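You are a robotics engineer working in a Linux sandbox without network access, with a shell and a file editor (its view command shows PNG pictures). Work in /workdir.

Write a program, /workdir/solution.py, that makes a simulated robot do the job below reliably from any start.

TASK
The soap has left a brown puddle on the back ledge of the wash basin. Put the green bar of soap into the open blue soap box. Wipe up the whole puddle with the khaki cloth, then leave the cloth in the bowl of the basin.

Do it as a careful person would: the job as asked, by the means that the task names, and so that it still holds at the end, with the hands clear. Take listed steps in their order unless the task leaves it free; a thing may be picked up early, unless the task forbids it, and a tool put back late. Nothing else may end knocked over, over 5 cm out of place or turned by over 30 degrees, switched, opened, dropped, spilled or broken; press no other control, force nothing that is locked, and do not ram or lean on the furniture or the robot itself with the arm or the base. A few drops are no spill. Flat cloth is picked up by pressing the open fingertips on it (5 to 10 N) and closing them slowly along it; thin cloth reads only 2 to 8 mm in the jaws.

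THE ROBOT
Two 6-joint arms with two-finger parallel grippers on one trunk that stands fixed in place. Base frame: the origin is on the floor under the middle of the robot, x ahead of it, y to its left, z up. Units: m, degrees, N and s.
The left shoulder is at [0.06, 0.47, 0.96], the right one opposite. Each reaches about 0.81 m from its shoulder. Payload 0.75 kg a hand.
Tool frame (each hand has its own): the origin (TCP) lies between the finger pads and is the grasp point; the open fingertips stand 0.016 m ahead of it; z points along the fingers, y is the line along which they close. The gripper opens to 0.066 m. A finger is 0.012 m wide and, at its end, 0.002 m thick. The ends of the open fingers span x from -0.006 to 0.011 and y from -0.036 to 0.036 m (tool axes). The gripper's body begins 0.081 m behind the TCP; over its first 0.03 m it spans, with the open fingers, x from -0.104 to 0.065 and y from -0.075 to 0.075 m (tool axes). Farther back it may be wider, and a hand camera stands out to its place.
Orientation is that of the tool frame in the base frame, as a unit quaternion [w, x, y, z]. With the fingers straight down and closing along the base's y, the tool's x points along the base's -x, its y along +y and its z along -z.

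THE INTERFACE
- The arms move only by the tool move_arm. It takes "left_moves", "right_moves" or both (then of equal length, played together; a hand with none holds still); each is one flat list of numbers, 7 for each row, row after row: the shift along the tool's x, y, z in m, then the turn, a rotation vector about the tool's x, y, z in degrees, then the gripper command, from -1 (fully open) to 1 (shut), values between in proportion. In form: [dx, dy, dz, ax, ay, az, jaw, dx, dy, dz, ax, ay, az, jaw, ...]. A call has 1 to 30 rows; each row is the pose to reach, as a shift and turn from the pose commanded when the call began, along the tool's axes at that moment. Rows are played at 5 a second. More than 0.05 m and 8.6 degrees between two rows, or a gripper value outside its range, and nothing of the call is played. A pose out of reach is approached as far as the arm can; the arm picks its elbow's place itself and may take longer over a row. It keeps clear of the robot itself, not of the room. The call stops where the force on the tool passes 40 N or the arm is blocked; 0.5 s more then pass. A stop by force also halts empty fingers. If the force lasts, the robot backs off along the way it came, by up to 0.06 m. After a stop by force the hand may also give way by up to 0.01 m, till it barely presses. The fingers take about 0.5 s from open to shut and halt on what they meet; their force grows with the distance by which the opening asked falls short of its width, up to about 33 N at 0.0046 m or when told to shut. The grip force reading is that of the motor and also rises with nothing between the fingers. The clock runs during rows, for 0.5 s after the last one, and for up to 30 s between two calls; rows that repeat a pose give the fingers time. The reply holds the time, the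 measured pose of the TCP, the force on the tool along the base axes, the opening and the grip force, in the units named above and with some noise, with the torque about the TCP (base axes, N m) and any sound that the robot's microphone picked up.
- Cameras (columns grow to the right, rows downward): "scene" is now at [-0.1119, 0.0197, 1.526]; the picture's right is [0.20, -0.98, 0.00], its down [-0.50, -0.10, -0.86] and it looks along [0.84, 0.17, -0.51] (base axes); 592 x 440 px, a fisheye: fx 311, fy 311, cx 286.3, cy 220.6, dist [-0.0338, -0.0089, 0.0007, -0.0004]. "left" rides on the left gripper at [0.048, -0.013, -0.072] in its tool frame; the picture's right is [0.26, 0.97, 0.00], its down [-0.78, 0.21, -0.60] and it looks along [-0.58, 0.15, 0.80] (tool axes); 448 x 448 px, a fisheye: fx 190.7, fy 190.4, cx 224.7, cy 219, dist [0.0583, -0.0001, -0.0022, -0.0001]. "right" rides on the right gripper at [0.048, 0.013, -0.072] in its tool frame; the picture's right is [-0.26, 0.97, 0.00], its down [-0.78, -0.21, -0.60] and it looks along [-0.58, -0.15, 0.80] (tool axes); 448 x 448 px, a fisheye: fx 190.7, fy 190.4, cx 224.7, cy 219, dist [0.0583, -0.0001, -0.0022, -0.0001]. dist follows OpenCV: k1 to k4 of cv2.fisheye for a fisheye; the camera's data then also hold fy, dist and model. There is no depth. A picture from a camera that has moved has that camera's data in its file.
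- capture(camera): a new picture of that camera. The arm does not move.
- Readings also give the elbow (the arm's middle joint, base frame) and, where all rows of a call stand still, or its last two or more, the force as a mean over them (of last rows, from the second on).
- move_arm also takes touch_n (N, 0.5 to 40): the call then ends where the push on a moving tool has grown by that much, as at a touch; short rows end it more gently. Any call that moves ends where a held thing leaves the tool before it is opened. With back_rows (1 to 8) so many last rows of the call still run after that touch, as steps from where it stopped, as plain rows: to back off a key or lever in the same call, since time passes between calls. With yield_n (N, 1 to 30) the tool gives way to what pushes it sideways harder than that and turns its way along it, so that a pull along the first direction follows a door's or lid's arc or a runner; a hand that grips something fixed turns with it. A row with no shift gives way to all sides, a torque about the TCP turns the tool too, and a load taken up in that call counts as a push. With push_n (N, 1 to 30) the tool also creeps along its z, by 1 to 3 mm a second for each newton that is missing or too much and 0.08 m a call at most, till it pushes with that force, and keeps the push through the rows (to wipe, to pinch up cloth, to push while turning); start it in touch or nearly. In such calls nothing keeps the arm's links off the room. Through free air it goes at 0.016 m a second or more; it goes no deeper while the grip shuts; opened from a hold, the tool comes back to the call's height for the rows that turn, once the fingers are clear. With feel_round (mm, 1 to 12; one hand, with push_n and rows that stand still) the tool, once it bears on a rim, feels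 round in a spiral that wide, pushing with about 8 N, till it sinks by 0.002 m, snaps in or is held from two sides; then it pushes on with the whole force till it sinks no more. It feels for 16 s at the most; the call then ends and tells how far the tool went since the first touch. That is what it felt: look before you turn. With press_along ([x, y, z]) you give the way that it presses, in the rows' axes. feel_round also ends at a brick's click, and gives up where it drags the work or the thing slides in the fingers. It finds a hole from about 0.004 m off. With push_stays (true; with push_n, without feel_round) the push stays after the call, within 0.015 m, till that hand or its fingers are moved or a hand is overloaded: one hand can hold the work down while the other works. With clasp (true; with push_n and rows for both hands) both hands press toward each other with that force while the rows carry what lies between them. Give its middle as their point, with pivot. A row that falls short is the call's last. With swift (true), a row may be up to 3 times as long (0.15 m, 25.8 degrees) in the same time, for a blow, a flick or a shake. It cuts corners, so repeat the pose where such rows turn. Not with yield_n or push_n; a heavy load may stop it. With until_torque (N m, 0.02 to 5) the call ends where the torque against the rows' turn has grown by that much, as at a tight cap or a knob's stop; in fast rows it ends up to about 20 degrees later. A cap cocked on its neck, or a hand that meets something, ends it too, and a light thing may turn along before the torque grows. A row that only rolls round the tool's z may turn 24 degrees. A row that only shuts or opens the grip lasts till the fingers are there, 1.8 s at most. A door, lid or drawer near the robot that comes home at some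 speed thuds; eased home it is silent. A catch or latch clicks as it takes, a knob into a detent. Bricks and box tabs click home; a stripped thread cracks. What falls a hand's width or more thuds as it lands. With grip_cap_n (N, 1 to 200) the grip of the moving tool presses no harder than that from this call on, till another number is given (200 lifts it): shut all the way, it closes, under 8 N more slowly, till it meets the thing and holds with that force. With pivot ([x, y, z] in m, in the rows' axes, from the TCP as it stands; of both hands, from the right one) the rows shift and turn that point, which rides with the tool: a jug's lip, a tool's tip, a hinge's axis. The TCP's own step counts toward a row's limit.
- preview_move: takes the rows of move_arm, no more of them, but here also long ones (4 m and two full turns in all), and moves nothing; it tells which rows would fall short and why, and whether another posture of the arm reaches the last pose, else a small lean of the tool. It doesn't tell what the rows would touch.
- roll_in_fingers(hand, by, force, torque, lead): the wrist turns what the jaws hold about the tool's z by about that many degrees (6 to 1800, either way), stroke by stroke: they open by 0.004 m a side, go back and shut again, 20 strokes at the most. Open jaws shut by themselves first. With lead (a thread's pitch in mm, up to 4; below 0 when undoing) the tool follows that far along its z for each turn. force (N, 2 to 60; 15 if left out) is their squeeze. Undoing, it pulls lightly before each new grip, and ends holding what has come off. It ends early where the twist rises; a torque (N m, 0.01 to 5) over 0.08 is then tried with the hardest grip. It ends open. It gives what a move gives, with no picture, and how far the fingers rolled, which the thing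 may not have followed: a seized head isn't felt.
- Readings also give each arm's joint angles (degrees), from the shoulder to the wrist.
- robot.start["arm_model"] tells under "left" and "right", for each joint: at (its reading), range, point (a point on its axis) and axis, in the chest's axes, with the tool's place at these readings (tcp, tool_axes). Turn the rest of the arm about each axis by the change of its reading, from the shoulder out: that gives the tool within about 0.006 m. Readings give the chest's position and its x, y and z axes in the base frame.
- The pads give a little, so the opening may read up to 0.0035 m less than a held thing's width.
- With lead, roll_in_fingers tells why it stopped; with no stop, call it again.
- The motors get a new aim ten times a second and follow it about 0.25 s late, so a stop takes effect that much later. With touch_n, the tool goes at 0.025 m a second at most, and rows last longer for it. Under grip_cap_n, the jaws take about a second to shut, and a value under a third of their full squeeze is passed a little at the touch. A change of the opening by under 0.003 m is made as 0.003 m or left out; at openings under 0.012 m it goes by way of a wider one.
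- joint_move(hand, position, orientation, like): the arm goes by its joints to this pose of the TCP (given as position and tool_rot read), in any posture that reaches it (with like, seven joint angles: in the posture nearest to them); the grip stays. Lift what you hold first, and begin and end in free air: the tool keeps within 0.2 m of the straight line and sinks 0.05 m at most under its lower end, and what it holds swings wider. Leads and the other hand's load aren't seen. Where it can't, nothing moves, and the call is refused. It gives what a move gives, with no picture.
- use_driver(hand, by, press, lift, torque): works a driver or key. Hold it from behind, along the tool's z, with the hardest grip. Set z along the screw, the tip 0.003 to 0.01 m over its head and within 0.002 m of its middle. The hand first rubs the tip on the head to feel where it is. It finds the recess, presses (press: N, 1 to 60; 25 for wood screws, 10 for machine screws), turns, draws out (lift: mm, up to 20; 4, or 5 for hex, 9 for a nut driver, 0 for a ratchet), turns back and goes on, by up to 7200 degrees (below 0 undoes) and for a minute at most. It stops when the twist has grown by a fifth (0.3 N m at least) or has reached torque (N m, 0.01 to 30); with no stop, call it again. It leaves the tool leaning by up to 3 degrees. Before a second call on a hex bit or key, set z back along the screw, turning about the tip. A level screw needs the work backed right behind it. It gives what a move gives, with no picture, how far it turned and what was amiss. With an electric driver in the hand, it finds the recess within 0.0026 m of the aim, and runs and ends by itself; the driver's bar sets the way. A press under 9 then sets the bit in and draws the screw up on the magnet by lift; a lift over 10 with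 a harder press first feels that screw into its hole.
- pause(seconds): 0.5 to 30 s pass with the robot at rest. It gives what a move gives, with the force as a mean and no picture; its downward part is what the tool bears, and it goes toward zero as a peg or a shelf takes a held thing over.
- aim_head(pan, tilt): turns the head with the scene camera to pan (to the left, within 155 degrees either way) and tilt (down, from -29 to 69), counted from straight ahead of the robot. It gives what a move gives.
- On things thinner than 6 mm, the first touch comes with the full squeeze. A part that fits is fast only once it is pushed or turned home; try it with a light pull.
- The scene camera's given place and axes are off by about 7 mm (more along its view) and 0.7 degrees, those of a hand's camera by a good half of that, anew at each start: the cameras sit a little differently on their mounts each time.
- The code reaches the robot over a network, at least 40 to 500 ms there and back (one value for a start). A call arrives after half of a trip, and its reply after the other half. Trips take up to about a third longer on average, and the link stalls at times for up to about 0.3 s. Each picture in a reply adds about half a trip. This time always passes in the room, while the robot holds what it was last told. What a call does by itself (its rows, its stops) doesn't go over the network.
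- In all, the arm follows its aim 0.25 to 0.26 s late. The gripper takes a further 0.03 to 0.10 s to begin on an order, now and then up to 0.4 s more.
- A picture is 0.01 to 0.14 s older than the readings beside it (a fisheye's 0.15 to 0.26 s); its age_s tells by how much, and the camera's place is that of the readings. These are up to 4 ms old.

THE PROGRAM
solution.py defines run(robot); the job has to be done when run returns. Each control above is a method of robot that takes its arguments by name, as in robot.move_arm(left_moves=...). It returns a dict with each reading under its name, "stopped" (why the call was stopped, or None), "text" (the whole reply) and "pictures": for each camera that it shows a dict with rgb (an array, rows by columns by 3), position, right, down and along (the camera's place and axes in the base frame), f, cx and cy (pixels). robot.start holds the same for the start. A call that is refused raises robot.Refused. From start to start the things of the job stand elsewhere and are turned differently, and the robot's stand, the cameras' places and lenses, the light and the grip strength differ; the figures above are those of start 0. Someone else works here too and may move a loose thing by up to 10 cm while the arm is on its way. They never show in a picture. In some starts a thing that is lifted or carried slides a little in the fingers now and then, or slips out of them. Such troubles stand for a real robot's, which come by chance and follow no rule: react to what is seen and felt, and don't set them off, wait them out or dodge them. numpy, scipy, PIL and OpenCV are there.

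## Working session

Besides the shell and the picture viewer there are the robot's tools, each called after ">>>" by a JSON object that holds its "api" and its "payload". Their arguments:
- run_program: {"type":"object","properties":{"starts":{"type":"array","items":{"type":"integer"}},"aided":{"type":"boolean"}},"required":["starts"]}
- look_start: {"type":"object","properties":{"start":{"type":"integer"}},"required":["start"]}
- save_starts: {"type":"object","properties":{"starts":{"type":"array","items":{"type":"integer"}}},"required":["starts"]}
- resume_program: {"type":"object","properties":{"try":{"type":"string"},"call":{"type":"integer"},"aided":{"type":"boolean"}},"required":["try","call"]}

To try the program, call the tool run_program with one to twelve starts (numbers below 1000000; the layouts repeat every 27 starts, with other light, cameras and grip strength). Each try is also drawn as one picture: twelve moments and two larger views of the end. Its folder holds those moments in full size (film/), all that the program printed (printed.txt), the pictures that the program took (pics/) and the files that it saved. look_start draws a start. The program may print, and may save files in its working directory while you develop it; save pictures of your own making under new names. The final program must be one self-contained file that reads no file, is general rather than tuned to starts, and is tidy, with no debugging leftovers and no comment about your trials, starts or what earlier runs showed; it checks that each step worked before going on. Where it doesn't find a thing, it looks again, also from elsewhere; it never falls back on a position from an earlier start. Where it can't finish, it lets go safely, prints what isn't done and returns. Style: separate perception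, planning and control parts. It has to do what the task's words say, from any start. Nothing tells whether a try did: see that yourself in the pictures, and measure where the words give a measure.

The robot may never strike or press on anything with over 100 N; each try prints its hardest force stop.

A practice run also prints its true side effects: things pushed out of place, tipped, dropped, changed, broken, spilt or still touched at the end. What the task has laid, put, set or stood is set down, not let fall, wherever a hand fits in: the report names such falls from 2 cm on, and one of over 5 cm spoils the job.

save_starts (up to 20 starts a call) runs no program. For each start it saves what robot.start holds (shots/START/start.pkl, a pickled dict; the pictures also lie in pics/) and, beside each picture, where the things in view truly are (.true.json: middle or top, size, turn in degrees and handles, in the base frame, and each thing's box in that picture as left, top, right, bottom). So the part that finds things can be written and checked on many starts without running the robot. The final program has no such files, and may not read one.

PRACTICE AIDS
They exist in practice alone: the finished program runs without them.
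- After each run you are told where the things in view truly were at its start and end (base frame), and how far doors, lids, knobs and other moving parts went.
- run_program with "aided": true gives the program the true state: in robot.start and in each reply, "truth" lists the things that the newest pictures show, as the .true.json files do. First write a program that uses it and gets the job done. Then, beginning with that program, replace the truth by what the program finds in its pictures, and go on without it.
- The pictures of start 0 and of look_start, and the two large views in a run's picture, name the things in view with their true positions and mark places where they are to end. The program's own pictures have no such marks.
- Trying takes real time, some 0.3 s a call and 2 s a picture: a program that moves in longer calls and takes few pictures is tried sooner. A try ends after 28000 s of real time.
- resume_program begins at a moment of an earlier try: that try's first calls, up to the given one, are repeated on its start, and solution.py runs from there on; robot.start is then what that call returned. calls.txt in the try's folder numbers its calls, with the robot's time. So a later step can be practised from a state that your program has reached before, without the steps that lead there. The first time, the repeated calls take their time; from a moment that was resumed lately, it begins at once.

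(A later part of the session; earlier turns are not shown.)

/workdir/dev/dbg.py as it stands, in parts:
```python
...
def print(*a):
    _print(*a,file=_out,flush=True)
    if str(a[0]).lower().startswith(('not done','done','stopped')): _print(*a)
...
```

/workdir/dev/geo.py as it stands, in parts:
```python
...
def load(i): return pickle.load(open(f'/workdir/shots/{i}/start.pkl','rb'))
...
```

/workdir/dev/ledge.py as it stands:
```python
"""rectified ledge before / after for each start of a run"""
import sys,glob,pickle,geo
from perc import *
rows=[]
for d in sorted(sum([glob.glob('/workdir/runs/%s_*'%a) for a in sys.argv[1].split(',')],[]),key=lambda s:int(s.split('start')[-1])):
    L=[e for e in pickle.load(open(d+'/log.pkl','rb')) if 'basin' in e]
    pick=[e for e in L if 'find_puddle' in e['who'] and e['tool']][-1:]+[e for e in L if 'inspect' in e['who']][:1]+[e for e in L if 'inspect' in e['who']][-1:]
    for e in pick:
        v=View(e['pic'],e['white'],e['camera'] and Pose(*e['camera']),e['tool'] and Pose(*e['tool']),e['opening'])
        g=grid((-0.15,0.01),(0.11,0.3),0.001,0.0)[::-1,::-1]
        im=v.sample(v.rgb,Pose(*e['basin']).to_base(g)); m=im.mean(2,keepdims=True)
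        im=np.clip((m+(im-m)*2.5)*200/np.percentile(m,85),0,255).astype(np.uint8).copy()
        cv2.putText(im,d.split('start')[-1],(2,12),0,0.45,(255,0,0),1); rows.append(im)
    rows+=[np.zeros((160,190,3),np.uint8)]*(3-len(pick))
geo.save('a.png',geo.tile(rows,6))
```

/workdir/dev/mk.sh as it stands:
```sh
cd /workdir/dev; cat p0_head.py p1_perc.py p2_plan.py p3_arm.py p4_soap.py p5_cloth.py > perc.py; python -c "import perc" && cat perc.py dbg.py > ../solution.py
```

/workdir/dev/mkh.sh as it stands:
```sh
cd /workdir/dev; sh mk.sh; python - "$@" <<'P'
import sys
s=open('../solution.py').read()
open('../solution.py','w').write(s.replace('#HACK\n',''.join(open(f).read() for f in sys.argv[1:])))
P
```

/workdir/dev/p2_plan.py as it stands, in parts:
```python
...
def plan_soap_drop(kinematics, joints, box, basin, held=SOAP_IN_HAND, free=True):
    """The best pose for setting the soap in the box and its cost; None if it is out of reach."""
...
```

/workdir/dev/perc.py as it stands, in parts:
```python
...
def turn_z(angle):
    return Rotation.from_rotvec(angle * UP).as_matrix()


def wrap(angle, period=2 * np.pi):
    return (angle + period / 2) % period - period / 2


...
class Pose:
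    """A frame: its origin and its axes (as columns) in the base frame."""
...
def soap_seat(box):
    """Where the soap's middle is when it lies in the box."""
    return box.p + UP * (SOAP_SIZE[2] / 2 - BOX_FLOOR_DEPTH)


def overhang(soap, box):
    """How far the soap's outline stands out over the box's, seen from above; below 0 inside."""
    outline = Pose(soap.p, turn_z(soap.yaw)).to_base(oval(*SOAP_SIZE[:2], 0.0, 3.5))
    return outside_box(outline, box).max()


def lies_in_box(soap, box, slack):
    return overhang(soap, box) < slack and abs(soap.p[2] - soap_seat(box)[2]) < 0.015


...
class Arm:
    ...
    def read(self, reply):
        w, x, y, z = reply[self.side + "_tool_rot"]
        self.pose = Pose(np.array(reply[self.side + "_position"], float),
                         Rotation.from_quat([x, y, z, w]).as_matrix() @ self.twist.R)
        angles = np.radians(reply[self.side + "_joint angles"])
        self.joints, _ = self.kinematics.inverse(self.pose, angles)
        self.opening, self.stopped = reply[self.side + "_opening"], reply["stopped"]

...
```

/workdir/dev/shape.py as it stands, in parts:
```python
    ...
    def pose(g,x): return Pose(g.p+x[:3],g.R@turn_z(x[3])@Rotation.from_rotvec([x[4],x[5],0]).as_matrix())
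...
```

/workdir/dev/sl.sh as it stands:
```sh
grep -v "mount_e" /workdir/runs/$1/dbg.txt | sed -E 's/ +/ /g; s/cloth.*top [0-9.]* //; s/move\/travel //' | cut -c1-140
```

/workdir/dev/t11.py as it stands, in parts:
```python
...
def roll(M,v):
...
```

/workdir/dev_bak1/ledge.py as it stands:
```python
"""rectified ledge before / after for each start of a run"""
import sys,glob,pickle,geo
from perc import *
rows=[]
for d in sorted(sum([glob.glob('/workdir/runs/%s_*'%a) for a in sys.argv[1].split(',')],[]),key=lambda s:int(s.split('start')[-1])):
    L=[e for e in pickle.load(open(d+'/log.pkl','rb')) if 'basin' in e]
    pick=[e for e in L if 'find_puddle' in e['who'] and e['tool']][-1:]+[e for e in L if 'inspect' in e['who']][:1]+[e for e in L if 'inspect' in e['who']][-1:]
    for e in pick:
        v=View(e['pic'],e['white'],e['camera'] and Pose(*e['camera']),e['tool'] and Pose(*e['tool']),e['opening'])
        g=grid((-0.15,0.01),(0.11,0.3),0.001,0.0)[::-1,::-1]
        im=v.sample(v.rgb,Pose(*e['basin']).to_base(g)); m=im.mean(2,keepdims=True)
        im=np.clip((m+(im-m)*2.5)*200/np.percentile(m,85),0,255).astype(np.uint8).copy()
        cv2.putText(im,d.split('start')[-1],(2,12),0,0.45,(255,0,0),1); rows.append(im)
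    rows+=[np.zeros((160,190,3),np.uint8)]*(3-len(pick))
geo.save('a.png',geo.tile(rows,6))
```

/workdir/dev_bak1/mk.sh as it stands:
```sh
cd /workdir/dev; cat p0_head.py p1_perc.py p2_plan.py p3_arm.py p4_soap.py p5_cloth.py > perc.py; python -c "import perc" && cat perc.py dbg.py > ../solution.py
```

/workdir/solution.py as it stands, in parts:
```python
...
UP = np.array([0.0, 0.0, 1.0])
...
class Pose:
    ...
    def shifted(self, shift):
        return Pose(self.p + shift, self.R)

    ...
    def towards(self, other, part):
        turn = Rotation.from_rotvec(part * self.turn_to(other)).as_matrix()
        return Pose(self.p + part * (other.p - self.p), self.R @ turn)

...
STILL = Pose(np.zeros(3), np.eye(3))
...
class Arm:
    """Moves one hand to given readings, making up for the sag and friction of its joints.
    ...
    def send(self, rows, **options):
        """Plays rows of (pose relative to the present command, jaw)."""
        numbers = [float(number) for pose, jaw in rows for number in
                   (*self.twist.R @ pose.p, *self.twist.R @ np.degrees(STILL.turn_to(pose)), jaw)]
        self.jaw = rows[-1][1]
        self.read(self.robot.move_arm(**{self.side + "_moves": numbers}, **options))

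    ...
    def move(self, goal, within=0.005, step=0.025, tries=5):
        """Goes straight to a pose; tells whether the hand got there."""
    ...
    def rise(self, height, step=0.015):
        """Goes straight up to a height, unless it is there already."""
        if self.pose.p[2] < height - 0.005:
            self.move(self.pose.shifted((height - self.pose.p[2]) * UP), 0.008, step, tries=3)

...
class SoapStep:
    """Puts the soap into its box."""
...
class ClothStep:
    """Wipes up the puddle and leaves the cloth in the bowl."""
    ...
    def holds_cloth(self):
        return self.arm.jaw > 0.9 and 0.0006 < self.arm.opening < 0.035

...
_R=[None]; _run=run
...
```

```bash
cd /workdir/dev; python - <<'P'
s=open('p2_plan.py').read()
s=s.replace('''    return overhang(soap, box) < slack and abs(soap.p[2] - soap_seat(box)[2]) < 0.015
''','''    return (overhang(soap, box) < slack and abs(soap.p[2] - soap_seat(box)[2]) < 0.015
            and abs(wrap(soap.yaw - box.yaw, np.pi)) < np.radians(28))
''')
open('p2_plan.py','w').write(s)
P
sh mk.sh; python - <<'P'
import sys,glob,re; sys.path.insert(0,'/workdir/dev')
from perc import *
for d in sorted(glob.glob('/workdir/runs/01[1-5]*')):
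    L=open(d+'/dbg.txt').read().split('\n')
    k=[i for i,l in enumerate(L) if 'survey/look_down/hand' in l][-1]
    P=[]
    for l in L[k+1:k+5]:
        m=re.search(r'find_body -> (\w+) \[(.*?)\] yaw (-?\d+)',l)
        if m: P.append(Pose(np.array(m[2].split(),float),turn_z(np.radians(float(m[3])))))
    if len(P)<2: print(d,'?'); continue
    s,b=P[:2]
    print(d[14:],lies_in_box(s,b,0),'over %.1f dz %.1f yaw %.0f'%(overhang(s,b)*1000,(s.p[2]-soap_seat(b)[2])*1000,np.degrees(wrap(s.yaw-b.yaw,np.pi))),L[k][L[k].index('soap'):])
P
```

```text
011_start19 True over -13.4 dz -4.8 yaw 3 soap[0.523, 0.121, 0.706] 94.0/3 cloth[0.671, -0.247, 0.854] top 0.863  box[0.526, 0.123, 0.701] 93.0/3
012_start1 True over -16.0 dz -3.2 yaw 3 soap[0.477, 0.095, 0.704] 104.0/0 cloth[0.621, -0.247, 0.854] top 0.863  box[0.477, 0.094, 0.699] -78.0/0
012_start13 True over -15.5 dz -11.2 yaw 0 soap[0.506, 0.086, 0.706] -179.0/2 cloth[0.671, -0.297, 0.854] top 0.863  box[0.507, 0.087, 0.701] -179.0/2
012_start3 True over -16.2 dz -5.3 yaw 1 soap[0.516, 0.109, 0.706] 76.0/2 cloth[0.671, -0.247, 0.854] top 0.863  box[0.515, 0.11, 0.701] -105.0/2
012_start5 True over -16.1 dz -7.1 yaw 1 soap[0.449, 0.088, 0.704] 89.0/0 cloth[0.621, -0.247, 0.854] top 0.863  box[0.449, 0.089, 0.699] -91.0/0
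013_start10 True over -15.6 dz -4.1 yaw 3 soap[0.501, 0.115, 0.704] 85.0/0 cloth[0.671, -0.247, 0.854] top 0.863  box[0.501, 0.116, 0.699] 83.0/0
013_start11 True over -16.1 dz -4.4 yaw -1 soap[0.499, 0.107, 0.704] -122.0/0 cloth[0.671, -0.247, 0.854] top 0.863  box[0.5, 0.109, 0.699] 57.0/0
013_start12 True over -16.2 dz -4.2 yaw 0 soap[0.505, 0.107, 0.706] -174.0/2 cloth[0.671, -0.247, 0.854] top 0.863  box[0.509, 0.108, 0.701] 6.0/2
013_start15 True over -15.9 dz -10.4 yaw -1 soap[0.461, 0.076, 0.706] 171.0/2 cloth[0.621, -0.247, 0.854] top 0.863  box[0.462, 0.077, 0.701] -9.0/2
013_start16 True over -15.6 dz -3.7 yaw 3 soap[0.469, 0.122, 0.706] -85.0/14 cloth[0.621, -0.247, 0.854] top 0.863  box[0.468, 0.123, 0.701] -86.0/2
013_start6 True over -12.6 dz -6.7 yaw 0 soap[0.519, 0.093, 0.704] 88.0/11 cloth[0.671, -0.247, 0.854] top 0.863  box[0.515, 0.094, 0.699] 88.0/0
013_start8 True over -13.3 dz -6.7 yaw -1 soap[0.481, 0.087, 0.704] 147.0/0 cloth[0.671, -0.247, 0.854] top 0.863  box[0.482, 0.086, 0.699] 149.0/0
013_start9 True over -15.6 dz -3.0 yaw -1 soap[0.525, 0.106, 0.706] 97.0/3 cloth[0.671, -0.247, 0.854] top 0.863  box[0.524, 0.111, 0.701] -82.0/3
014_start44 True over -15.6 dz -6.6 yaw 1 soap[0.489, 0.104, 0.704] -56.0/0 cloth[0.671, -0.247, 0.854] top 0.863  box[0.492, 0.102, 0.699] -57.0/0
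014_start45 True over -14.3 dz -5.2 yaw 5 soap[0.515, 0.095, 0.704] -88.0/0 cloth[0.671, -0.247, 0.854] top 0.863  box[0.514, 0.099, 0.699] -92.0/0
014_start47 True over -15.0 dz -6.5 yaw 2 soap[0.463, 0.09, 0.704] 118.0/0 cloth[0.621, -0.247, 0.854] top 0.863  box[0.462, 0.091, 0.699] 117.0/0
014_start48 True over -13.9 dz -5.9 yaw 1 soap[0.494, 0.105, 0.704] -171.0/0 cloth[0.671, -0.247, 0.854] top 0.863  box[0.495, 0.104, 0.699] 9.0/0
014_start49 True over -14.8 dz -2.8 yaw 0 soap[0.52, 0.102, 0.704] 90.0/11 cloth[0.671, -0.247, 0.854] top 0.863  box[0.518, 0.1, 0.699] -90.0/0
014_start50 True over -15.6 dz -2.6 yaw 0 soap[0.502, 0.093, 0.704] 88.0/0 cloth[0.671, -0.247, 0.854] top 0.863  box[0.502, 0.093, 0.699] -92.0/0
014_start51 True over -14.5 dz -3.7 yaw -1 soap[0.473, 0.102, 0.704] -89.0/0 cloth[0.621, -0.247, 0.854] top 0.863  box[0.471, 0.099, 0.699] -88.0/0
014_start52 True over -14.6 dz -2.0 yaw -2 soap[0.513, 0.104, 0.704] 76.0/11 cloth[0.671, -0.247, 0.854] top 0.863  box[0.511, 0.105, 0.699] -103.0/0
014_start53 True over -14.9 dz -5.6 yaw 1 soap[0.45, 0.122, 0.704] -72.0/0 cloth[0.621, -0.247, 0.854] top 0.863  box[0.45, 0.12, 0.699] 108.0/0
014_start54 True over -15.2 dz -0.6 yaw 2 soap[0.524, 0.111, 0.706] 81.0/2 cloth[0.671, -0.247, 0.854] top 0.863  box[0.523, 0.11, 0.701] -99.0/2
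014_start56 True over -14.4 dz -5.7 yaw 4 soap[0.526, 0.128, 0.706] 92.0/3 cloth[0.671, -0.247, 0.854] top 0.863  box[0.527, 0.125, 0.701] -89.0/3
014_start58 True over -15.8 dz -7.5 yaw 1 soap[0.501, 0.112, 0.706] -144.0/2 cloth[0.671, -0.247, 0.854] top 0.863  box[0.502, 0.115, 0.701] 35.0/2
015_start11 True over -16.1 dz -4.6 yaw -1 soap[0.501, 0.112, 0.704] -123.0/0 cloth[0.671, -0.247, 0.854] top 0.863  box[0.5, 0.111, 0.699] 57.0/0
015_start16 True over -14.6 dz -4.9 yaw 3 soap[0.478, 0.124, 0.706] -80.0/14 cloth[0.621, -0.247, 0.854] top 0.863  box[0.479, 0.124, 0.701] -81.0/3
015_start19 True over -15.3 dz -7.3 yaw 4 soap[0.535, 0.121, 0.706] 97.0/3 cloth[0.671, -0.247, 0.854] top 0.863  box[0.534, 0.123, 0.702] 95.0/3
015_start50 True over -4.6 dz -6.8 yaw -3 soap[0.509, 0.097, 0.704] 85.0/11 cloth[0.671, -0.247, 0.854] top 0.863  box[0.5, 0.093, 0.699] -92.0/0
015_start52 True over -13.2 dz -1.3 yaw 0 soap[0.526, 0.096, 0.704] 98.0/11 cloth[0.671, -0.247, 0.854] top 0.863  box[0.523, 0.095, 0.699] -82.0/0
015_start6 True over -16.1 dz -6.8 yaw 1 soap[0.527, 0.095, 0.704] 102.0/0 cloth[0.671, -0.247, 0.854] top 0.863  box[0.526, 0.098, 0.699] 102.0/0
```

```bash
cd /workdir/dev; python - <<'P'
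s=open('p2_plan.py').read()
s=s.replace('''abs(soap.p[2] - soap_seat(box)[2]) < 0.015
''','''-0.03 < soap.p[2] - soap_seat(box)[2] < 0.012
''')
open('p2_plan.py','w').write(s)
P
cat > hack_mix.py <<'P'
# practice disturbances: one for the soap, one for the cloth
def _h(n,k=1): return int(abs(_R[0].start['right_position'][0])*1e4*k+abs(_R[0].start['left_position'][1])*1e4)%n
_done=set()
def _first(k):
    if k in _done: return False
    _done.add(k); return True
_carry=SoapStep.carry; _take=SoapStep.take; _lib=lies_in_box
def _ht(s):
    if _h(5)==2 and _first('t'):
        d=s.soap.p-s.box.p; d[2]=0; d/=np.linalg.norm(d)
        s.soap=s.soap.shifted(0.085*np.cross(UP,d)); print('HACK soap belief shifted')
    return _take(s)
SoapStep.take=_ht
def _hc(s):
    m=_h(5); arm=s.arm
    if m==2 or not _first('c'): return _carry(s)
    if m==3:
        s.box=Pose(s.box.p+[0,0.09,0],s.box.R@turn_z(0.4)); print('HACK box belief shifted'); return _carry(s)
    f={0:0.72,1:0.8,4:0.88}[m]
    drop,_=plan_soap_drop(arm.kinematics,arm.joints,s.box,s.basin)
    arm.rise(drop.p[2]+0.036,step=0.012)
    arm.move(arm.pose.towards(drop.shifted(0.036*UP),f),0.01,0.018)
    arm.send([(STILL,-1.0)]*3); arm.send([(STILL,1.0)]*3); print('HACK dropped at',f)
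    if m==4: _done.add('strict')
    return False
SoapStep.carry=_hc
def lies_in_box(a,b,c):
    print('            overhang %.1f'%(overhang(a,b)*1000))
    if 'strict' in _done and _first('s2'): return False
    return _lib(a,b,c)
_slide=Arm.slide; _ns=[0]
def _hs(s,point,force,slack):
    _ns[0]+=1
    if _h(4,3)==0 and _ns[0]==2:
        _slide(s,(point+s.pose.p)/2,force,slack)
        s.send([(STILL,-0.3)]*3); s.rise(s.pose.p[2]+0.03); s.send([(STILL,1.0)]*4); print('HACK cloth lost in wipe'); return
    _slide(s,point,force,slack)
Arm.slide=_hs
_go=ClothStep.go
def _hg(s,goal,within=0.006,step=0.02):
    who=sys._getframe(1).f_code.co_name
    m=_h(4,3)
    if s.holds_cloth() and (m==1 and who=='lay_in_bowl' or m==2 and who=='wipe') and _first('g'):
        _go(s,s.arm.pose.towards(goal,0.6),within,step)
        s.arm.send([(STILL,-0.7)]*4); s.arm.send([(STILL,1.0)]*4); print('HACK cloth dropped in',who)
    return _go(s,goal,within,step)
ClothStep.go=_hg
_pinch=ClothStep.pinch
def _hp(s,chart,cloth):
    if _h(4,3)==3 and _first('p'):
        cloth=np.roll(cloth,(-10,40),(0,1)); print('HACK cloth belief shifted')
    return _pinch(s,chart,cloth)
ClothStep.pinch=_hp
P
sh mkh.sh hack_mix.py; python -c "
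import ast;ast.parse(open('/workdir/solution.py').read())"; python - <<'P'
import pickle,glob
for f in sorted(glob.glob('/workdir/shots/*/start.pkl'),key=lambda f:int(f.split('/')[-2])):
    s=pickle.load(open(f,'rb'))
    h=lambda n,k=1:int(abs(s['right_position'][0])*1e4*k+abs(s['left_position'][1])*1e4)%n
    print(f.split('/')[-2],h(5),h(4,3),end=' | ')
P
```

```text
0 0 3 | 1 4 1 | 2 4 0 | 3 2 3 | 4 0 2 | 5 2 2 | 6 4 2 | 7 0 3 | 8 1 3 | 9 3 0 | 10 1 3 | 11 4 3 | 12 2 0 | 13 3 3 | 14 4 0 | 15 1 3 | 16 0 2 | 17 3 0 | 18 2 0 | 19 0 2 | 20 2 0 | 21 0 0 | 22 2 2 | 23 0 2 | 24 4 1 | 25 4 2 | 26 2 3 | 
```

>>> {"api": "run_program", "payload": {"starts": [1,2,4,5,8,9,13,24], "aided": true}}

```text
start 1: the program ran to its end; ended at 166 s after 82 calls; force stops 0; side effects: none; picture: runs/016_start1/film.png
truly, at the start (base frame, m): bar of soap middle [0.36, 0.059, 0.701], turned 89.0 degrees; blue soap box top [0.474, 0.093, 0.691], turned -76.0 degrees; khaki wiping cloth middle [0.621, -0.247, 0.854], its own corners [[0.557, -0.287, 0.854], [0.569, -0.31, 0.852], [0.575, -0.304, 0.858], [0.563, -0.285, 0.853]], 28% lying open; wash basin top [0.455, -0.347, 0.766], turned -90.0 degrees; basin tap lever middle [0.636, -0.347, 0.978], turned to 0.0 degrees (shut 0.0, open 90.0); soap box lid middle [0.63, -0.45, 1.122], turned -90.0 degrees; storage box lid middle [0.409, 0.096, 0.685], turned -79.0 degrees; soap box middle [0.474, 0.093, 0.699], turned -76.0 degrees
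truly, at the end (base frame, m): bar of soap middle [0.463, 0.098, 0.704], turned 102.0 degrees; blue soap box top [0.474, 0.094, 0.691], turned -78.0 degrees; khaki wiping cloth middle [0.448, -0.341, 0.773], its own corners [[0.505, -0.356, 0.757], [0.507, -0.376, 0.759], [0.501, -0.361, 0.757], [0.504, -0.351, 0.757]], 17% lying open; wash basin top [0.455, -0.347, 0.766], turned -90.0 degrees; soap box lid middle [0.63, -0.45, 1.122], turned -90.0 degrees; basin tap lever middle [0.636, -0.347, 0.978], turned to 0.0 degrees (shut 0.0, open 90.0); storage box lid middle [0.409, 0.096, 0.685], turned -79.0 degrees; soap box middle [0.474, 0.094, 0.699], turned -78.0 degrees
truly, parts that move: basin tap lever turns from 0 (shut) to 90 (open) degrees: 0 at the start, 0 to 0 on the way, 0 at the end; peg jaw turns from 0 (shut) to 14 (open) degrees: -0 at the start, -0 to -0 on the way, -0 at the end; peg jaw turns from 0 (shut) to 14 (open) degrees: -0 at the start, -0 to -0 on the way, -0 at the end; peg jaw turns from 0 (shut) to 14 (open) degrees: -0 at the start, -0 to -0 on the way, -0 at the end; peg jaw turns from 0 (shut) to 14 (open) degrees: -0 at the start, -0 to -0 on the way, -0 at the end; peg jaw turns from 0 (shut) to 14 (open) degrees: -0 at the start, -0 to -0 on the way, -0 at the end; peg jaw turns from 0 (shut) to 14 (open) degrees: -0 at the start, -0 to -0 on the way, -0 at the end; peg jaw turns from 0 (shut) to 14 (open) degrees: -0 at the start, -0 to -0 on the way, -0 at the end
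Done.

start 2: the program ran to its end; ended at 236 s after 104 calls; force stops 0; side effects: none; picture: runs/016_start2/film.png
truly, at the start (base frame, m): bar of soap middle [0.382, 0.085, 0.701], turned 118.0 degrees; blue soap box top [0.528, 0.125, 0.694], turned -89.0 degrees; khaki wiping cloth middle [0.671, -0.247, 0.854], its own corners [[0.607, -0.287, 0.854], [0.62, -0.31, 0.852], [0.625, -0.304, 0.858], [0.613, -0.285, 0.853]], 28% lying open; wash basin top [0.505, -0.347, 0.766], turned -90.0 degrees; basin tap lever middle [0.686, -0.347, 0.978], turned to 0.0 degrees (shut 0.0, open 90.0); soap box lid middle [0.68, -0.45, 1.122], turned -90.0 degrees; storage box lid middle [0.459, 0.096, 0.685], turned -79.0 degrees; soap box middle [0.527, 0.125, 0.701], turned -89.0 degrees; storage box middle [0.459, 0.096, 0.622], turned -79.0 degrees; clothes peg middle [0.416, 0.061, 0.569], turned 11.0 degrees; clothes peg middle [0.424, 0.038, 0.569], turned 9.0 degrees; peg jaw middle [0.427, 0.044, 0.569], turned to -0.0 degrees (shut 0.0, open 14.0); peg jaw middle [0.42, 0.092, 0.569], turned to -0.0 degrees (shut 0.0, open 14.0); clothes peg middle [0.409, 0.109, 0.569], turned 15.0 degrees; peg jaw middle [0.412, 0.115, 0.569], turned to -0.0 degrees (shut 0.0, open 14.0); clothes peg middle [0.402, 0.132, 0.569], turned 8.0 degrees
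truly, at the end (base frame, m): bar of soap middle [0.514, 0.12, 0.706], turned 96.0 degrees; blue soap box top [0.523, 0.127, 0.693], turned -85.0 degrees; khaki wiping cloth middle [0.495, -0.354, 0.778], its own corners [[0.46, -0.395, 0.776], [0.471, -0.405, 0.77], [0.467, -0.389, 0.77], [0.467, -0.386, 0.77]], 18% lying open; wash basin top [0.505, -0.347, 0.766], turned -90.0 degrees; soap box lid middle [0.68, -0.45, 1.122], turned -90.0 degrees; basin tap lever middle [0.686, -0.347, 0.978], turned to 0.0 degrees (shut 0.0, open 90.0); storage box lid middle [0.459, 0.097, 0.685], turned -78.0 degrees; soap box middle [0.523, 0.127, 0.701], turned -85.0 degrees
truly, parts that move: basin tap lever turns from 0 (shut) to 90 (open) degrees: 0 at the start, 0 to 0 on the way, 0 at the end; peg jaw turns from 0 (shut) to 14 (open) degrees: -0 at the start, -0 to -0 on the way, -0 at the end; peg jaw turns from 0 (shut) to 14 (open) degrees: -0 at the start, -0 to -0 on the way, -0 at the end; peg jaw turns from 0 (shut) to 14 (open) degrees: -0 at the start, -0 to -0 on the way, -0 at the end; peg jaw turns from 0 (shut) to 14 (open) degrees: -0 at the start, -0 to -0 on the way, -0 at the end; peg jaw turns from 0 (shut) to 14 (open) degrees: -0 at the start, -0 to -0 on the way, -0 at the end; peg jaw turns from 0 (shut) to 14 (open) degrees: -0 at the start, -0 to -0 on the way, -0 at the end; peg jaw turns from 0 (shut) to 14 (open) degrees: -0 at the start, -0 to -0 on the way, -0 at the end
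Done.

start 4: the program ran to its end; ended at 148 s after 85 calls; force stops 0; side effects: none; picture: runs/016_start4/film.png
truly, at the start (base frame, m): bar of soap middle [0.376, 0.067, 0.702], turned -100.0 degrees; blue soap box top [0.502, 0.115, 0.693], turned 35.0 degrees; khaki wiping cloth middle [0.671, -0.247, 0.854], its own corners [[0.607, -0.287, 0.854], [0.619, -0.31, 0.852], [0.625, -0.304, 0.858], [0.613, -0.285, 0.853]], 28% lying open; wash basin top [0.505, -0.347, 0.766], turned -90.0 degrees; basin tap lever middle [0.686, -0.347, 0.978], turned to 0.0 degrees (shut 0.0, open 90.0); soap box lid middle [0.68, -0.45, 1.122], turned -90.0 degrees; storage box lid middle [0.459, 0.096, 0.685], turned -79.0 degrees; soap box middle [0.502, 0.115, 0.701], turned 35.0 degrees
truly, at the end (base frame, m): bar of soap middle [0.494, 0.108, 0.706], turned -142.0 degrees; blue soap box top [0.5, 0.114, 0.693], turned 34.0 degrees; khaki wiping cloth middle [0.498, -0.371, 0.778], its own corners [[0.444, -0.399, 0.777], [0.49, -0.352, 0.762], [0.45, -0.387, 0.774], [0.447, -0.39, 0.775]], 17% lying open; wash basin top [0.505, -0.347, 0.766], turned -90.0 degrees; soap box lid middle [0.68, -0.45, 1.122], turned -90.0 degrees; basin tap lever middle [0.686, -0.347, 0.978], turned to 0.0 degrees (shut 0.0, open 90.0); storage box lid middle [0.459, 0.096, 0.685], turned -79.0 degrees; soap box middle [0.5, 0.114, 0.701], turned 34.0 degrees
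truly, parts that move: basin tap lever turns from 0 (shut) to 90 (open) degrees: 0 at the start, 0 to 0 on the way, 0 at the end; peg jaw turns from 0 (shut) to 14 (open) degrees: -0 at the start, -0 to -0 on the way, -0 at the end; peg jaw turns from 0 (shut) to 14 (open) degrees: -0 at the start, -0 to -0 on the way, -0 at the end; peg jaw turns from 0 (shut) to 14 (open) degrees: -0 at the start, -0 to -0 on the way, -0 at the end; peg jaw turns from 0 (shut) to 14 (open) degrees: -0 at the start, -0 to -0 on the way, -0 at the end; peg jaw turns from 0 (shut) to 14 (open) degrees: -0 at the start, -0 to -0 on the way, -0 at the end; peg jaw turns from 0 (shut) to 14 (open) degrees: -0 at the start, -0 to -0 on the way, -0 at the end; peg jaw turns from 0 (shut) to 14 (open) degrees: -0 at the start, -0 to -0 on the way, -0 at the end
Done.

start 5: the program ran to its end; ended at 174 s after 90 calls; force stops 0; side effects: none; picture: runs/016_start5/film.png
truly, at the start (base frame, m): bar of soap middle [0.32, 0.11, 0.701], turned 97.0 degrees; blue soap box top [0.449, 0.09, 0.691], turned -91.0 degrees; khaki wiping cloth middle [0.621, -0.247, 0.854], its own corners [[0.557, -0.287, 0.854], [0.569, -0.31, 0.852], [0.575, -0.304, 0.858], [0.563, -0.285, 0.853]], 28% lying open; wash basin top [0.455, -0.347, 0.766], turned -90.0 degrees; basin tap lever middle [0.636, -0.347, 0.978], turned to 0.0 degrees (shut 0.0, open 90.0); soap box lid middle [0.63, -0.45, 1.122], turned -90.0 degrees; storage box lid middle [0.409, 0.096, 0.685], turned -78.0 degrees; soap box middle [0.449, 0.09, 0.699], turned -91.0 degrees; storage box middle [0.409, 0.096, 0.622], turned -78.0 degrees; clothes peg middle [0.367, 0.085, 0.569], turned 13.0 degrees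; peg jaw middle [0.37, 0.092, 0.569], turned to -0.0 degrees (shut 0.0, open 14.0); clothes peg middle [0.359, 0.108, 0.569], turned 15.0 degrees; peg jaw middle [0.362, 0.115, 0.569], turned to -0.0 degrees (shut 0.0, open 14.0); clothes peg middle [0.352, 0.131, 0.569], turned 8.0 degrees; peg jaw middle [0.355, 0.137, 0.569], turned to -0.0 degrees (shut 0.0, open 14.0)
truly, at the end (base frame, m): bar of soap middle [0.45, 0.088, 0.704], turned 90.0 degrees; blue soap box top [0.451, 0.09, 0.691], turned -92.0 degrees; khaki wiping cloth middle [0.447, -0.363, 0.777], its own corners [[0.417, -0.434, 0.779], [0.469, -0.346, 0.759], [0.448, -0.355, 0.762], [0.424, -0.43, 0.775]], 20% lying open; wash basin top [0.455, -0.347, 0.766], turned -90.0 degrees; soap box lid middle [0.63, -0.45, 1.122], turned -90.0 degrees; basin tap lever middle [0.636, -0.347, 0.978], turned to 0.0 degrees (shut 0.0, open 90.0); storage box lid middle [0.409, 0.096, 0.685], turned -78.0 degrees; soap box middle [0.451, 0.09, 0.699], turned -92.0 degrees
truly, parts that move: basin tap lever turns from 0 (shut) to 90 (open) degrees: 0 at the start, 0 to 0 on the way, 0 at the end; peg jaw turns from 0 (shut) to 14 (open) degrees: -0 at the start, -0 to -0 on the way, -0 at the end; peg jaw turns from 0 (shut) to 14 (open) degrees: -0 at the start, -0 to -0 on the way, -0 at the end; peg jaw turns from 0 (shut) to 14 (open) degrees: -0 at the start, -0 to -0 on the way, -0 at the end; peg jaw turns from 0 (shut) to 14 (open) degrees: -0 at the start, -0 to -0 on the way, -0 at the end; peg jaw turns from 0 (shut) to 14 (open) degrees: -0 at the start, -0 to -0 on the way, -0 at the end; peg jaw turns from 0 (shut) to 14 (open) degrees: -0 at the start, -0 to -0 on the way, -0 at the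 end; peg jaw turns from 0 (shut) to 14 (open) degrees: -0 at the start, -0 to -0 on the way, -0 at the end
Done.

start 8: the program ran to its end; ended at 139 s after 72 calls; force stops 0; side effects: none; picture: runs/016_start8/film.png
truly, at the start (base frame, m): bar of soap middle [0.373, 0.093, 0.701], turned 100.0 degrees; blue soap box top [0.485, 0.09, 0.691], turned 147.0 degrees; khaki wiping cloth middle [0.671, -0.247, 0.854], its own corners [[0.607, -0.287, 0.854], [0.62, -0.31, 0.852], [0.625, -0.304, 0.858], [0.613, -0.285, 0.853]], 28% lying open; wash basin top [0.505, -0.347, 0.766], turned -90.0 degrees; basin tap lever middle [0.686, -0.347, 0.978], turned to 0.0 degrees (shut 0.0, open 90.0); soap box lid middle [0.68, -0.45, 1.122], turned -90.0 degrees; storage box lid middle [0.459, 0.096, 0.685], turned -79.0 degrees; soap box middle [0.485, 0.09, 0.699], turned 147.0 degrees
truly, at the end (base frame, m): bar of soap middle [0.47, 0.105, 0.704], turned 133.0 degrees; blue soap box top [0.477, 0.095, 0.691], turned 146.0 degrees; khaki wiping cloth middle [0.503, -0.356, 0.776], its own corners [[0.438, -0.407, 0.781], [0.46, -0.372, 0.77], [0.463, -0.361, 0.77], [0.458, -0.358, 0.772]], 18% lying open; wash basin top [0.505, -0.347, 0.766], turned -90.0 degrees; soap box lid middle [0.68, -0.45, 1.122], turned -90.0 degrees; basin tap lever middle [0.686, -0.347, 0.978], turned to 0.0 degrees (shut 0.0, open 90.0); storage box lid middle [0.46, 0.096, 0.685], turned -79.0 degrees; soap box middle [0.477, 0.095, 0.699], turned 146.0 degrees
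truly, parts that move: basin tap lever turns from 0 (shut) to 90 (open) degrees: 0 at the start, 0 to 0 on the way, 0 at the end; peg jaw turns from 0 (shut) to 14 (open) degrees: -0 at the start, -0 to -0 on the way, -0 at the end; peg jaw turns from 0 (shut) to 14 (open) degrees: -0 at the start, -0 to -0 on the way, -0 at the end; peg jaw turns from 0 (shut) to 14 (open) degrees: -0 at the start, -0 to -0 on the way, -0 at the end; peg jaw turns from 0 (shut) to 14 (open) degrees: -0 at the start, -0 to -0 on the way, -0 at the end; peg jaw turns from 0 (shut) to 14 (open) degrees: -0 at the start, -0 to -0 on the way, -0 at the end; peg jaw turns from 0 (shut) to 14 (open) degrees: -0 at the start, -0 to -0 on the way, -0 at the end; peg jaw turns from 0 (shut) to 14 (open) degrees: -0 at the start, -0 to -0 on the way, -0 at the end
Done.

start 9: the program ran to its end; ended at 232 s after 111 calls; force stops 0; side effects: none; picture: runs/016_start9/film.png
truly, at the start (base frame, m): bar of soap middle [0.402, 0.049, 0.701], turned 29.0 degrees; blue soap box top [0.527, 0.111, 0.693], turned -82.0 degrees; khaki wiping cloth middle [0.671, -0.247, 0.854], its own corners [[0.607, -0.287, 0.854], [0.619, -0.31, 0.852], [0.625, -0.304, 0.858], [0.613, -0.285, 0.853]], 28% lying open; wash basin top [0.505, -0.347, 0.766], turned -90.0 degrees; storage box lid middle [0.459, 0.096, 0.685], turned -79.0 degrees; basin tap lever middle [0.686, -0.347, 0.978], turned to 0.0 degrees (shut 0.0, open 90.0); soap box middle [0.527, 0.111, 0.701], turned -82.0 degrees
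truly, at the end (base frame, m): bar of soap middle [0.525, 0.109, 0.706], turned -82.0 degrees; blue soap box top [0.524, 0.11, 0.693], turned -83.0 degrees; khaki wiping cloth middle [0.497, -0.352, 0.776], its own corners [[0.465, -0.404, 0.778], [0.438, -0.379, 0.777], [0.456, -0.367, 0.774], [0.48, -0.412, 0.773]], 18% lying open; wash basin top [0.505, -0.347, 0.766], turned -90.0 degrees; soap box lid middle [0.68, -0.45, 1.122], turned -90.0 degrees; basin tap lever middle [0.686, -0.347, 0.978], turned to 0.0 degrees (shut 0.0, open 90.0); storage box lid middle [0.459, 0.096, 0.685], turned -79.0 degrees; soap box middle [0.524, 0.11, 0.701], turned -83.0 degrees
truly, parts that move: basin tap lever turns from 0 (shut) to 90 (open) degrees: 0 at the start, 0 to 0 on the way, 0 at the end; peg jaw turns from 0 (shut) to 14 (open) degrees: -0 at the start, -0 to -0 on the way, -0 at the end; peg jaw turns from 0 (shut) to 14 (open) degrees: -0 at the start, -0 to -0 on the way, -0 at the end; peg jaw turns from 0 (shut) to 14 (open) degrees: -0 at the start, -0 to -0 on the way, -0 at the end; peg jaw turns from 0 (shut) to 14 (open) degrees: -0 at the start, -0 to -0 on the way, -0 at the end; peg jaw turns from 0 (shut) to 14 (open) degrees: -0 at the start, -0 to -0 on the way, -0 at the end; peg jaw turns from 0 (shut) to 14 (open) degrees: -0 at the start, -0 to -0 on the way, -0 at the end; angle valve lever turns from 0 (shut) to 90 (open) degrees: 90 at the start, 90 to 90 on the way, 90 at the end
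Done.

start 13: the program ran to its end; ended at 136 s after 78 calls; force stops 0; side effects: none; picture: runs/016_start13/film.png
truly, at the start (base frame, m): bar of soap middle [0.388, 0.066, 0.701], turned 96.0 degrees; blue soap box top [0.507, 0.087, 0.693], turned -179.0 degrees; khaki wiping cloth middle [0.671, -0.297, 0.854], its own corners [[0.607, -0.337, 0.854], [0.619, -0.36, 0.852], [0.625, -0.354, 0.858], [0.613, -0.335, 0.853]], 28% lying open; wash basin top [0.505, -0.397, 0.766], turned -90.0 degrees; storage box lid middle [0.459, 0.046, 0.685], turned -79.0 degrees; soap box middle [0.507, 0.087, 0.701], turned -179.0 degrees; storage box middle [0.459, 0.046, 0.622], turned -79.0 degrees; basin tap lever middle [0.686, -0.397, 0.978], turned to 0.0 degrees (shut 0.0, open 90.0); soap box lid middle [0.68, -0.5, 1.122], turned -90.0 degrees
truly, at the end (base frame, m): bar of soap middle [0.509, 0.085, 0.706], turned 2.0 degrees; blue soap box top [0.507, 0.087, 0.693], turned -179.0 degrees; khaki wiping cloth middle [0.493, -0.421, 0.779], its own corners [[0.434, -0.476, 0.792], [0.477, -0.395, 0.802], [0.448, -0.412, 0.775], [0.449, -0.427, 0.773]], 16% lying open; wash basin top [0.505, -0.397, 0.766], turned -90.0 degrees; soap box lid middle [0.68, -0.5, 1.122], turned -90.0 degrees; basin tap lever middle [0.686, -0.397, 0.978], turned to 0.0 degrees (shut 0.0, open 90.0); soap box middle [0.507, 0.087, 0.701], turned -179.0 degrees
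truly, parts that move: basin tap lever turns from 0 (shut) to 90 (open) degrees: 0 at the start, 0 to 0 on the way, 0 at the end; peg jaw turns from 0 (shut) to 14 (open) degrees: -0 at the start, -0 to -0 on the way, -0 at the end; peg jaw turns from 0 (shut) to 14 (open) degrees: -0 at the start, -0 to -0 on the way, -0 at the end; peg jaw turns from 0 (shut) to 14 (open) degrees: -0 at the start, -0 to -0 on the way, -0 at the end; peg jaw turns from 0 (shut) to 14 (open) degrees: -0 at the start, -0 to -0 on the way, -0 at the end; peg jaw turns from 0 (shut) to 14 (open) degrees: -0 at the start, -0 to -0 on the way, -0 at the end; peg jaw turns from 0 (shut) to 14 (open) degrees: -0 at the start, -0 to -0 on the way, -0 at the end; peg jaw turns from 0 (shut) to 14 (open) degrees: -0 at the start, -0 to -0 on the way, -0 at the end
Done.

start 24: the program ran to its end; ended at 221 s after 97 calls; force stops 0; side effects: none; picture: runs/016_start24/film.png
truly, at the start (base frame, m): bar of soap middle [0.364, 0.116, 0.701], turned -122.0 degrees; blue soap box top [0.469, 0.1, 0.691], turned -90.0 degrees; khaki wiping cloth middle [0.621, -0.247, 0.854], its own corners [[0.557, -0.287, 0.854], [0.57, -0.31, 0.852], [0.575, -0.304, 0.858], [0.563, -0.285, 0.853]], 28% lying open; wash basin top [0.455, -0.347, 0.766], turned -90.0 degrees; basin tap lever middle [0.636, -0.347, 0.978], turned to 0.0 degrees (shut 0.0, open 90.0); soap box lid middle [0.63, -0.45, 1.122], turned -90.0 degrees; storage box lid middle [0.409, 0.096, 0.685], turned -79.0 degrees; soap box middle [0.469, 0.1, 0.699], turned -90.0 degrees; storage box middle [0.409, 0.096, 0.622], turned -79.0 degrees; clothes peg middle [0.374, 0.038, 0.569], turned 9.0 degrees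; peg jaw middle [0.355, 0.138, 0.569], turned to -0.0 degrees (shut 0.0, open 14.0)
truly, at the end (base frame, m): bar of soap middle [0.475, 0.098, 0.704], turned -96.0 degrees; blue soap box top [0.467, 0.104, 0.691], turned -96.0 degrees; khaki wiping cloth middle [0.435, -0.354, 0.776], its own corners [[0.485, -0.379, 0.76], [0.5, -0.394, 0.773], [0.469, -0.425, 0.768], [0.468, -0.379, 0.761]], 23% lying open; wash basin top [0.455, -0.347, 0.766], turned -90.0 degrees; soap box lid middle [0.63, -0.45, 1.122], turned -90.0 degrees; basin tap lever middle [0.636, -0.347, 0.978], turned to 0.0 degrees (shut 0.0, open 90.0); storage box lid middle [0.41, 0.096, 0.685], turned -79.0 degrees; soap box middle [0.467, 0.104, 0.699], turned -96.0 degrees
truly, parts that move: basin tap lever turns from 0 (shut) to 90 (open) degrees: 0 at the start, 0 to 0 on the way, 0 at the end; peg jaw turns from 0 (shut) to 14 (open) degrees: -0 at the start, -0 to -0 on the way, -0 at the end; peg jaw turns from 0 (shut) to 14 (open) degrees: -0 at the start, -0 to -0 on the way, -0 at the end; peg jaw turns from 0 (shut) to 14 (open) degrees: -0 at the start, -0 to -0 on the way, -0 at the end; peg jaw turns from 0 (shut) to 14 (open) degrees: -0 at the start, -0 to -0 on the way, -0 at the end; peg jaw turns from 0 (shut) to 14 (open) degrees: -0 at the start, -0 to -0 on the way, -0 at the end; peg jaw turns from 0 (shut) to 14 (open) degrees: -0 at the start, -0 to -0 on the way, -0 at the end; peg jaw turns from 0 (shut) to 14 (open) degrees: -0 at the start, -0 to -0 on the way, -0 at the end
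Done.
```

```bash
cd /workdir/dev; for d in ../runs/016_*; do echo == $d; grep -E "HACK|overhang|stains|lies_in_bowl|comes_free|box_hangs" $d/dbg.txt | cut -c1-170; done; python ledge.py 016
```

```text
== ../runs/016_start1
            overhang 105.6
HACK dropped at 0.88
            overhang -7.5
            overhang -5.4
            stains -> view 1.00 brown 0.00 cm2
HACK cloth dropped in lay_in_bowl
            lies_in_bowl -> True [-0.2318  0.0047 -0.0893]
            stains -> view 0.94 brown 0.00 cm2
== ../runs/016_start13
            overhang 78.9
HACK box belief shifted
 26       release/box_hangs/hand     cap left soap[0.509, 0.085, 0.706] 2.0/12 cloth[0.671, -0.297, 0.854] top 0.863  box[0.507, 0.087, 0.701] -179.0/2
            overhang -13.3
HACK cloth belief shifted
            stains -> view 0.99 brown 0.00 cm2
            lies_in_bowl -> True [-0.2529 -0.0269 -0.0877]
            stains -> view 0.91 brown 0.00 cm2
== ../runs/016_start2
            overhang 137.1
HACK dropped at 0.88
            overhang -12.6
            overhang -7.2
HACK cloth lost in wipe
            stains -> view 0.38 brown 2.56 cm2
            stains -> view 0.82 brown 0.00 cm2
            lies_in_bowl -> True [-0.2284 -0.007  -0.0887]
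            stains -> view 0.88 brown 0.00 cm2
== ../runs/016_start24
            overhang 97.9
HACK dropped at 0.88
            overhang -10.0
            overhang -7.9
            stains -> view 1.00 brown 0.00 cm2
HACK cloth dropped in lay_in_bowl
            lies_in_bowl -> False [-0.0849  0.1236 -0.0098]
            lies_in_bowl -> True [-0.2503 -0.0016 -0.0886]
            stains -> view 0.91 brown 0.00 cm2
== ../runs/016_start4
            overhang 102.5
HACK dropped at 0.72
            overhang -13.3
HACK cloth dropped in wipe
            stains -> view 0.99 brown 0.00 cm2
            lies_in_bowl -> True [-0.2286 -0.0303 -0.0885]
            stains -> view 0.90 brown 0.00 cm2
== ../runs/016_start5
            overhang 113.1
HACK soap belief shifted
 24       release/box_hangs/hand     cap left soap[0.45, 0.088, 0.704] 90.0/0 cloth[0.621, -0.247, 0.854] top 0.863  box[0.451, 0.09, 0.699] -92.0/0
            overhang -14.7
HACK cloth dropped in wipe
            stains -> view 0.98 brown 0.00 cm2
            lies_in_bowl -> True [-0.2541 -0.0314 -0.0872]
            stains -> view 0.84 brown 0.00 cm2
== ../runs/016_start8
            overhang 73.1
HACK dropped at 0.8
            overhang -4.9
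HACK cloth belief shifted
            stains -> view 0.99 brown 0.00 cm2
            lies_in_bowl -> True [-0.2468 -0.0257 -0.0878]
            stains -> view 0.87 brown 0.00 cm2
== ../runs/016_start9
            overhang 132.9
HACK box belief shifted
 30       release/box_hangs/hand     cap left soap[0.525, 0.109, 0.706] -82.0/3 cloth[0.671, -0.247, 0.854] top 0.863  box[0.524, 0.11, 0.701] -83.0/3
            overhang -13.9
HACK cloth lost in wipe
            stains -> view 0.33 brown 0.00 cm2
            stains -> view 0.17 brown 0.00 cm2
            stains -> view 0.21 brown 0.00 cm2
            stains -> view 0.88 brown 0.00 cm2
            lies_in_bowl -> True [-0.2278 -0.0079 -0.0885]
            stains -> view 0.91 brown 0.00 cm2
```

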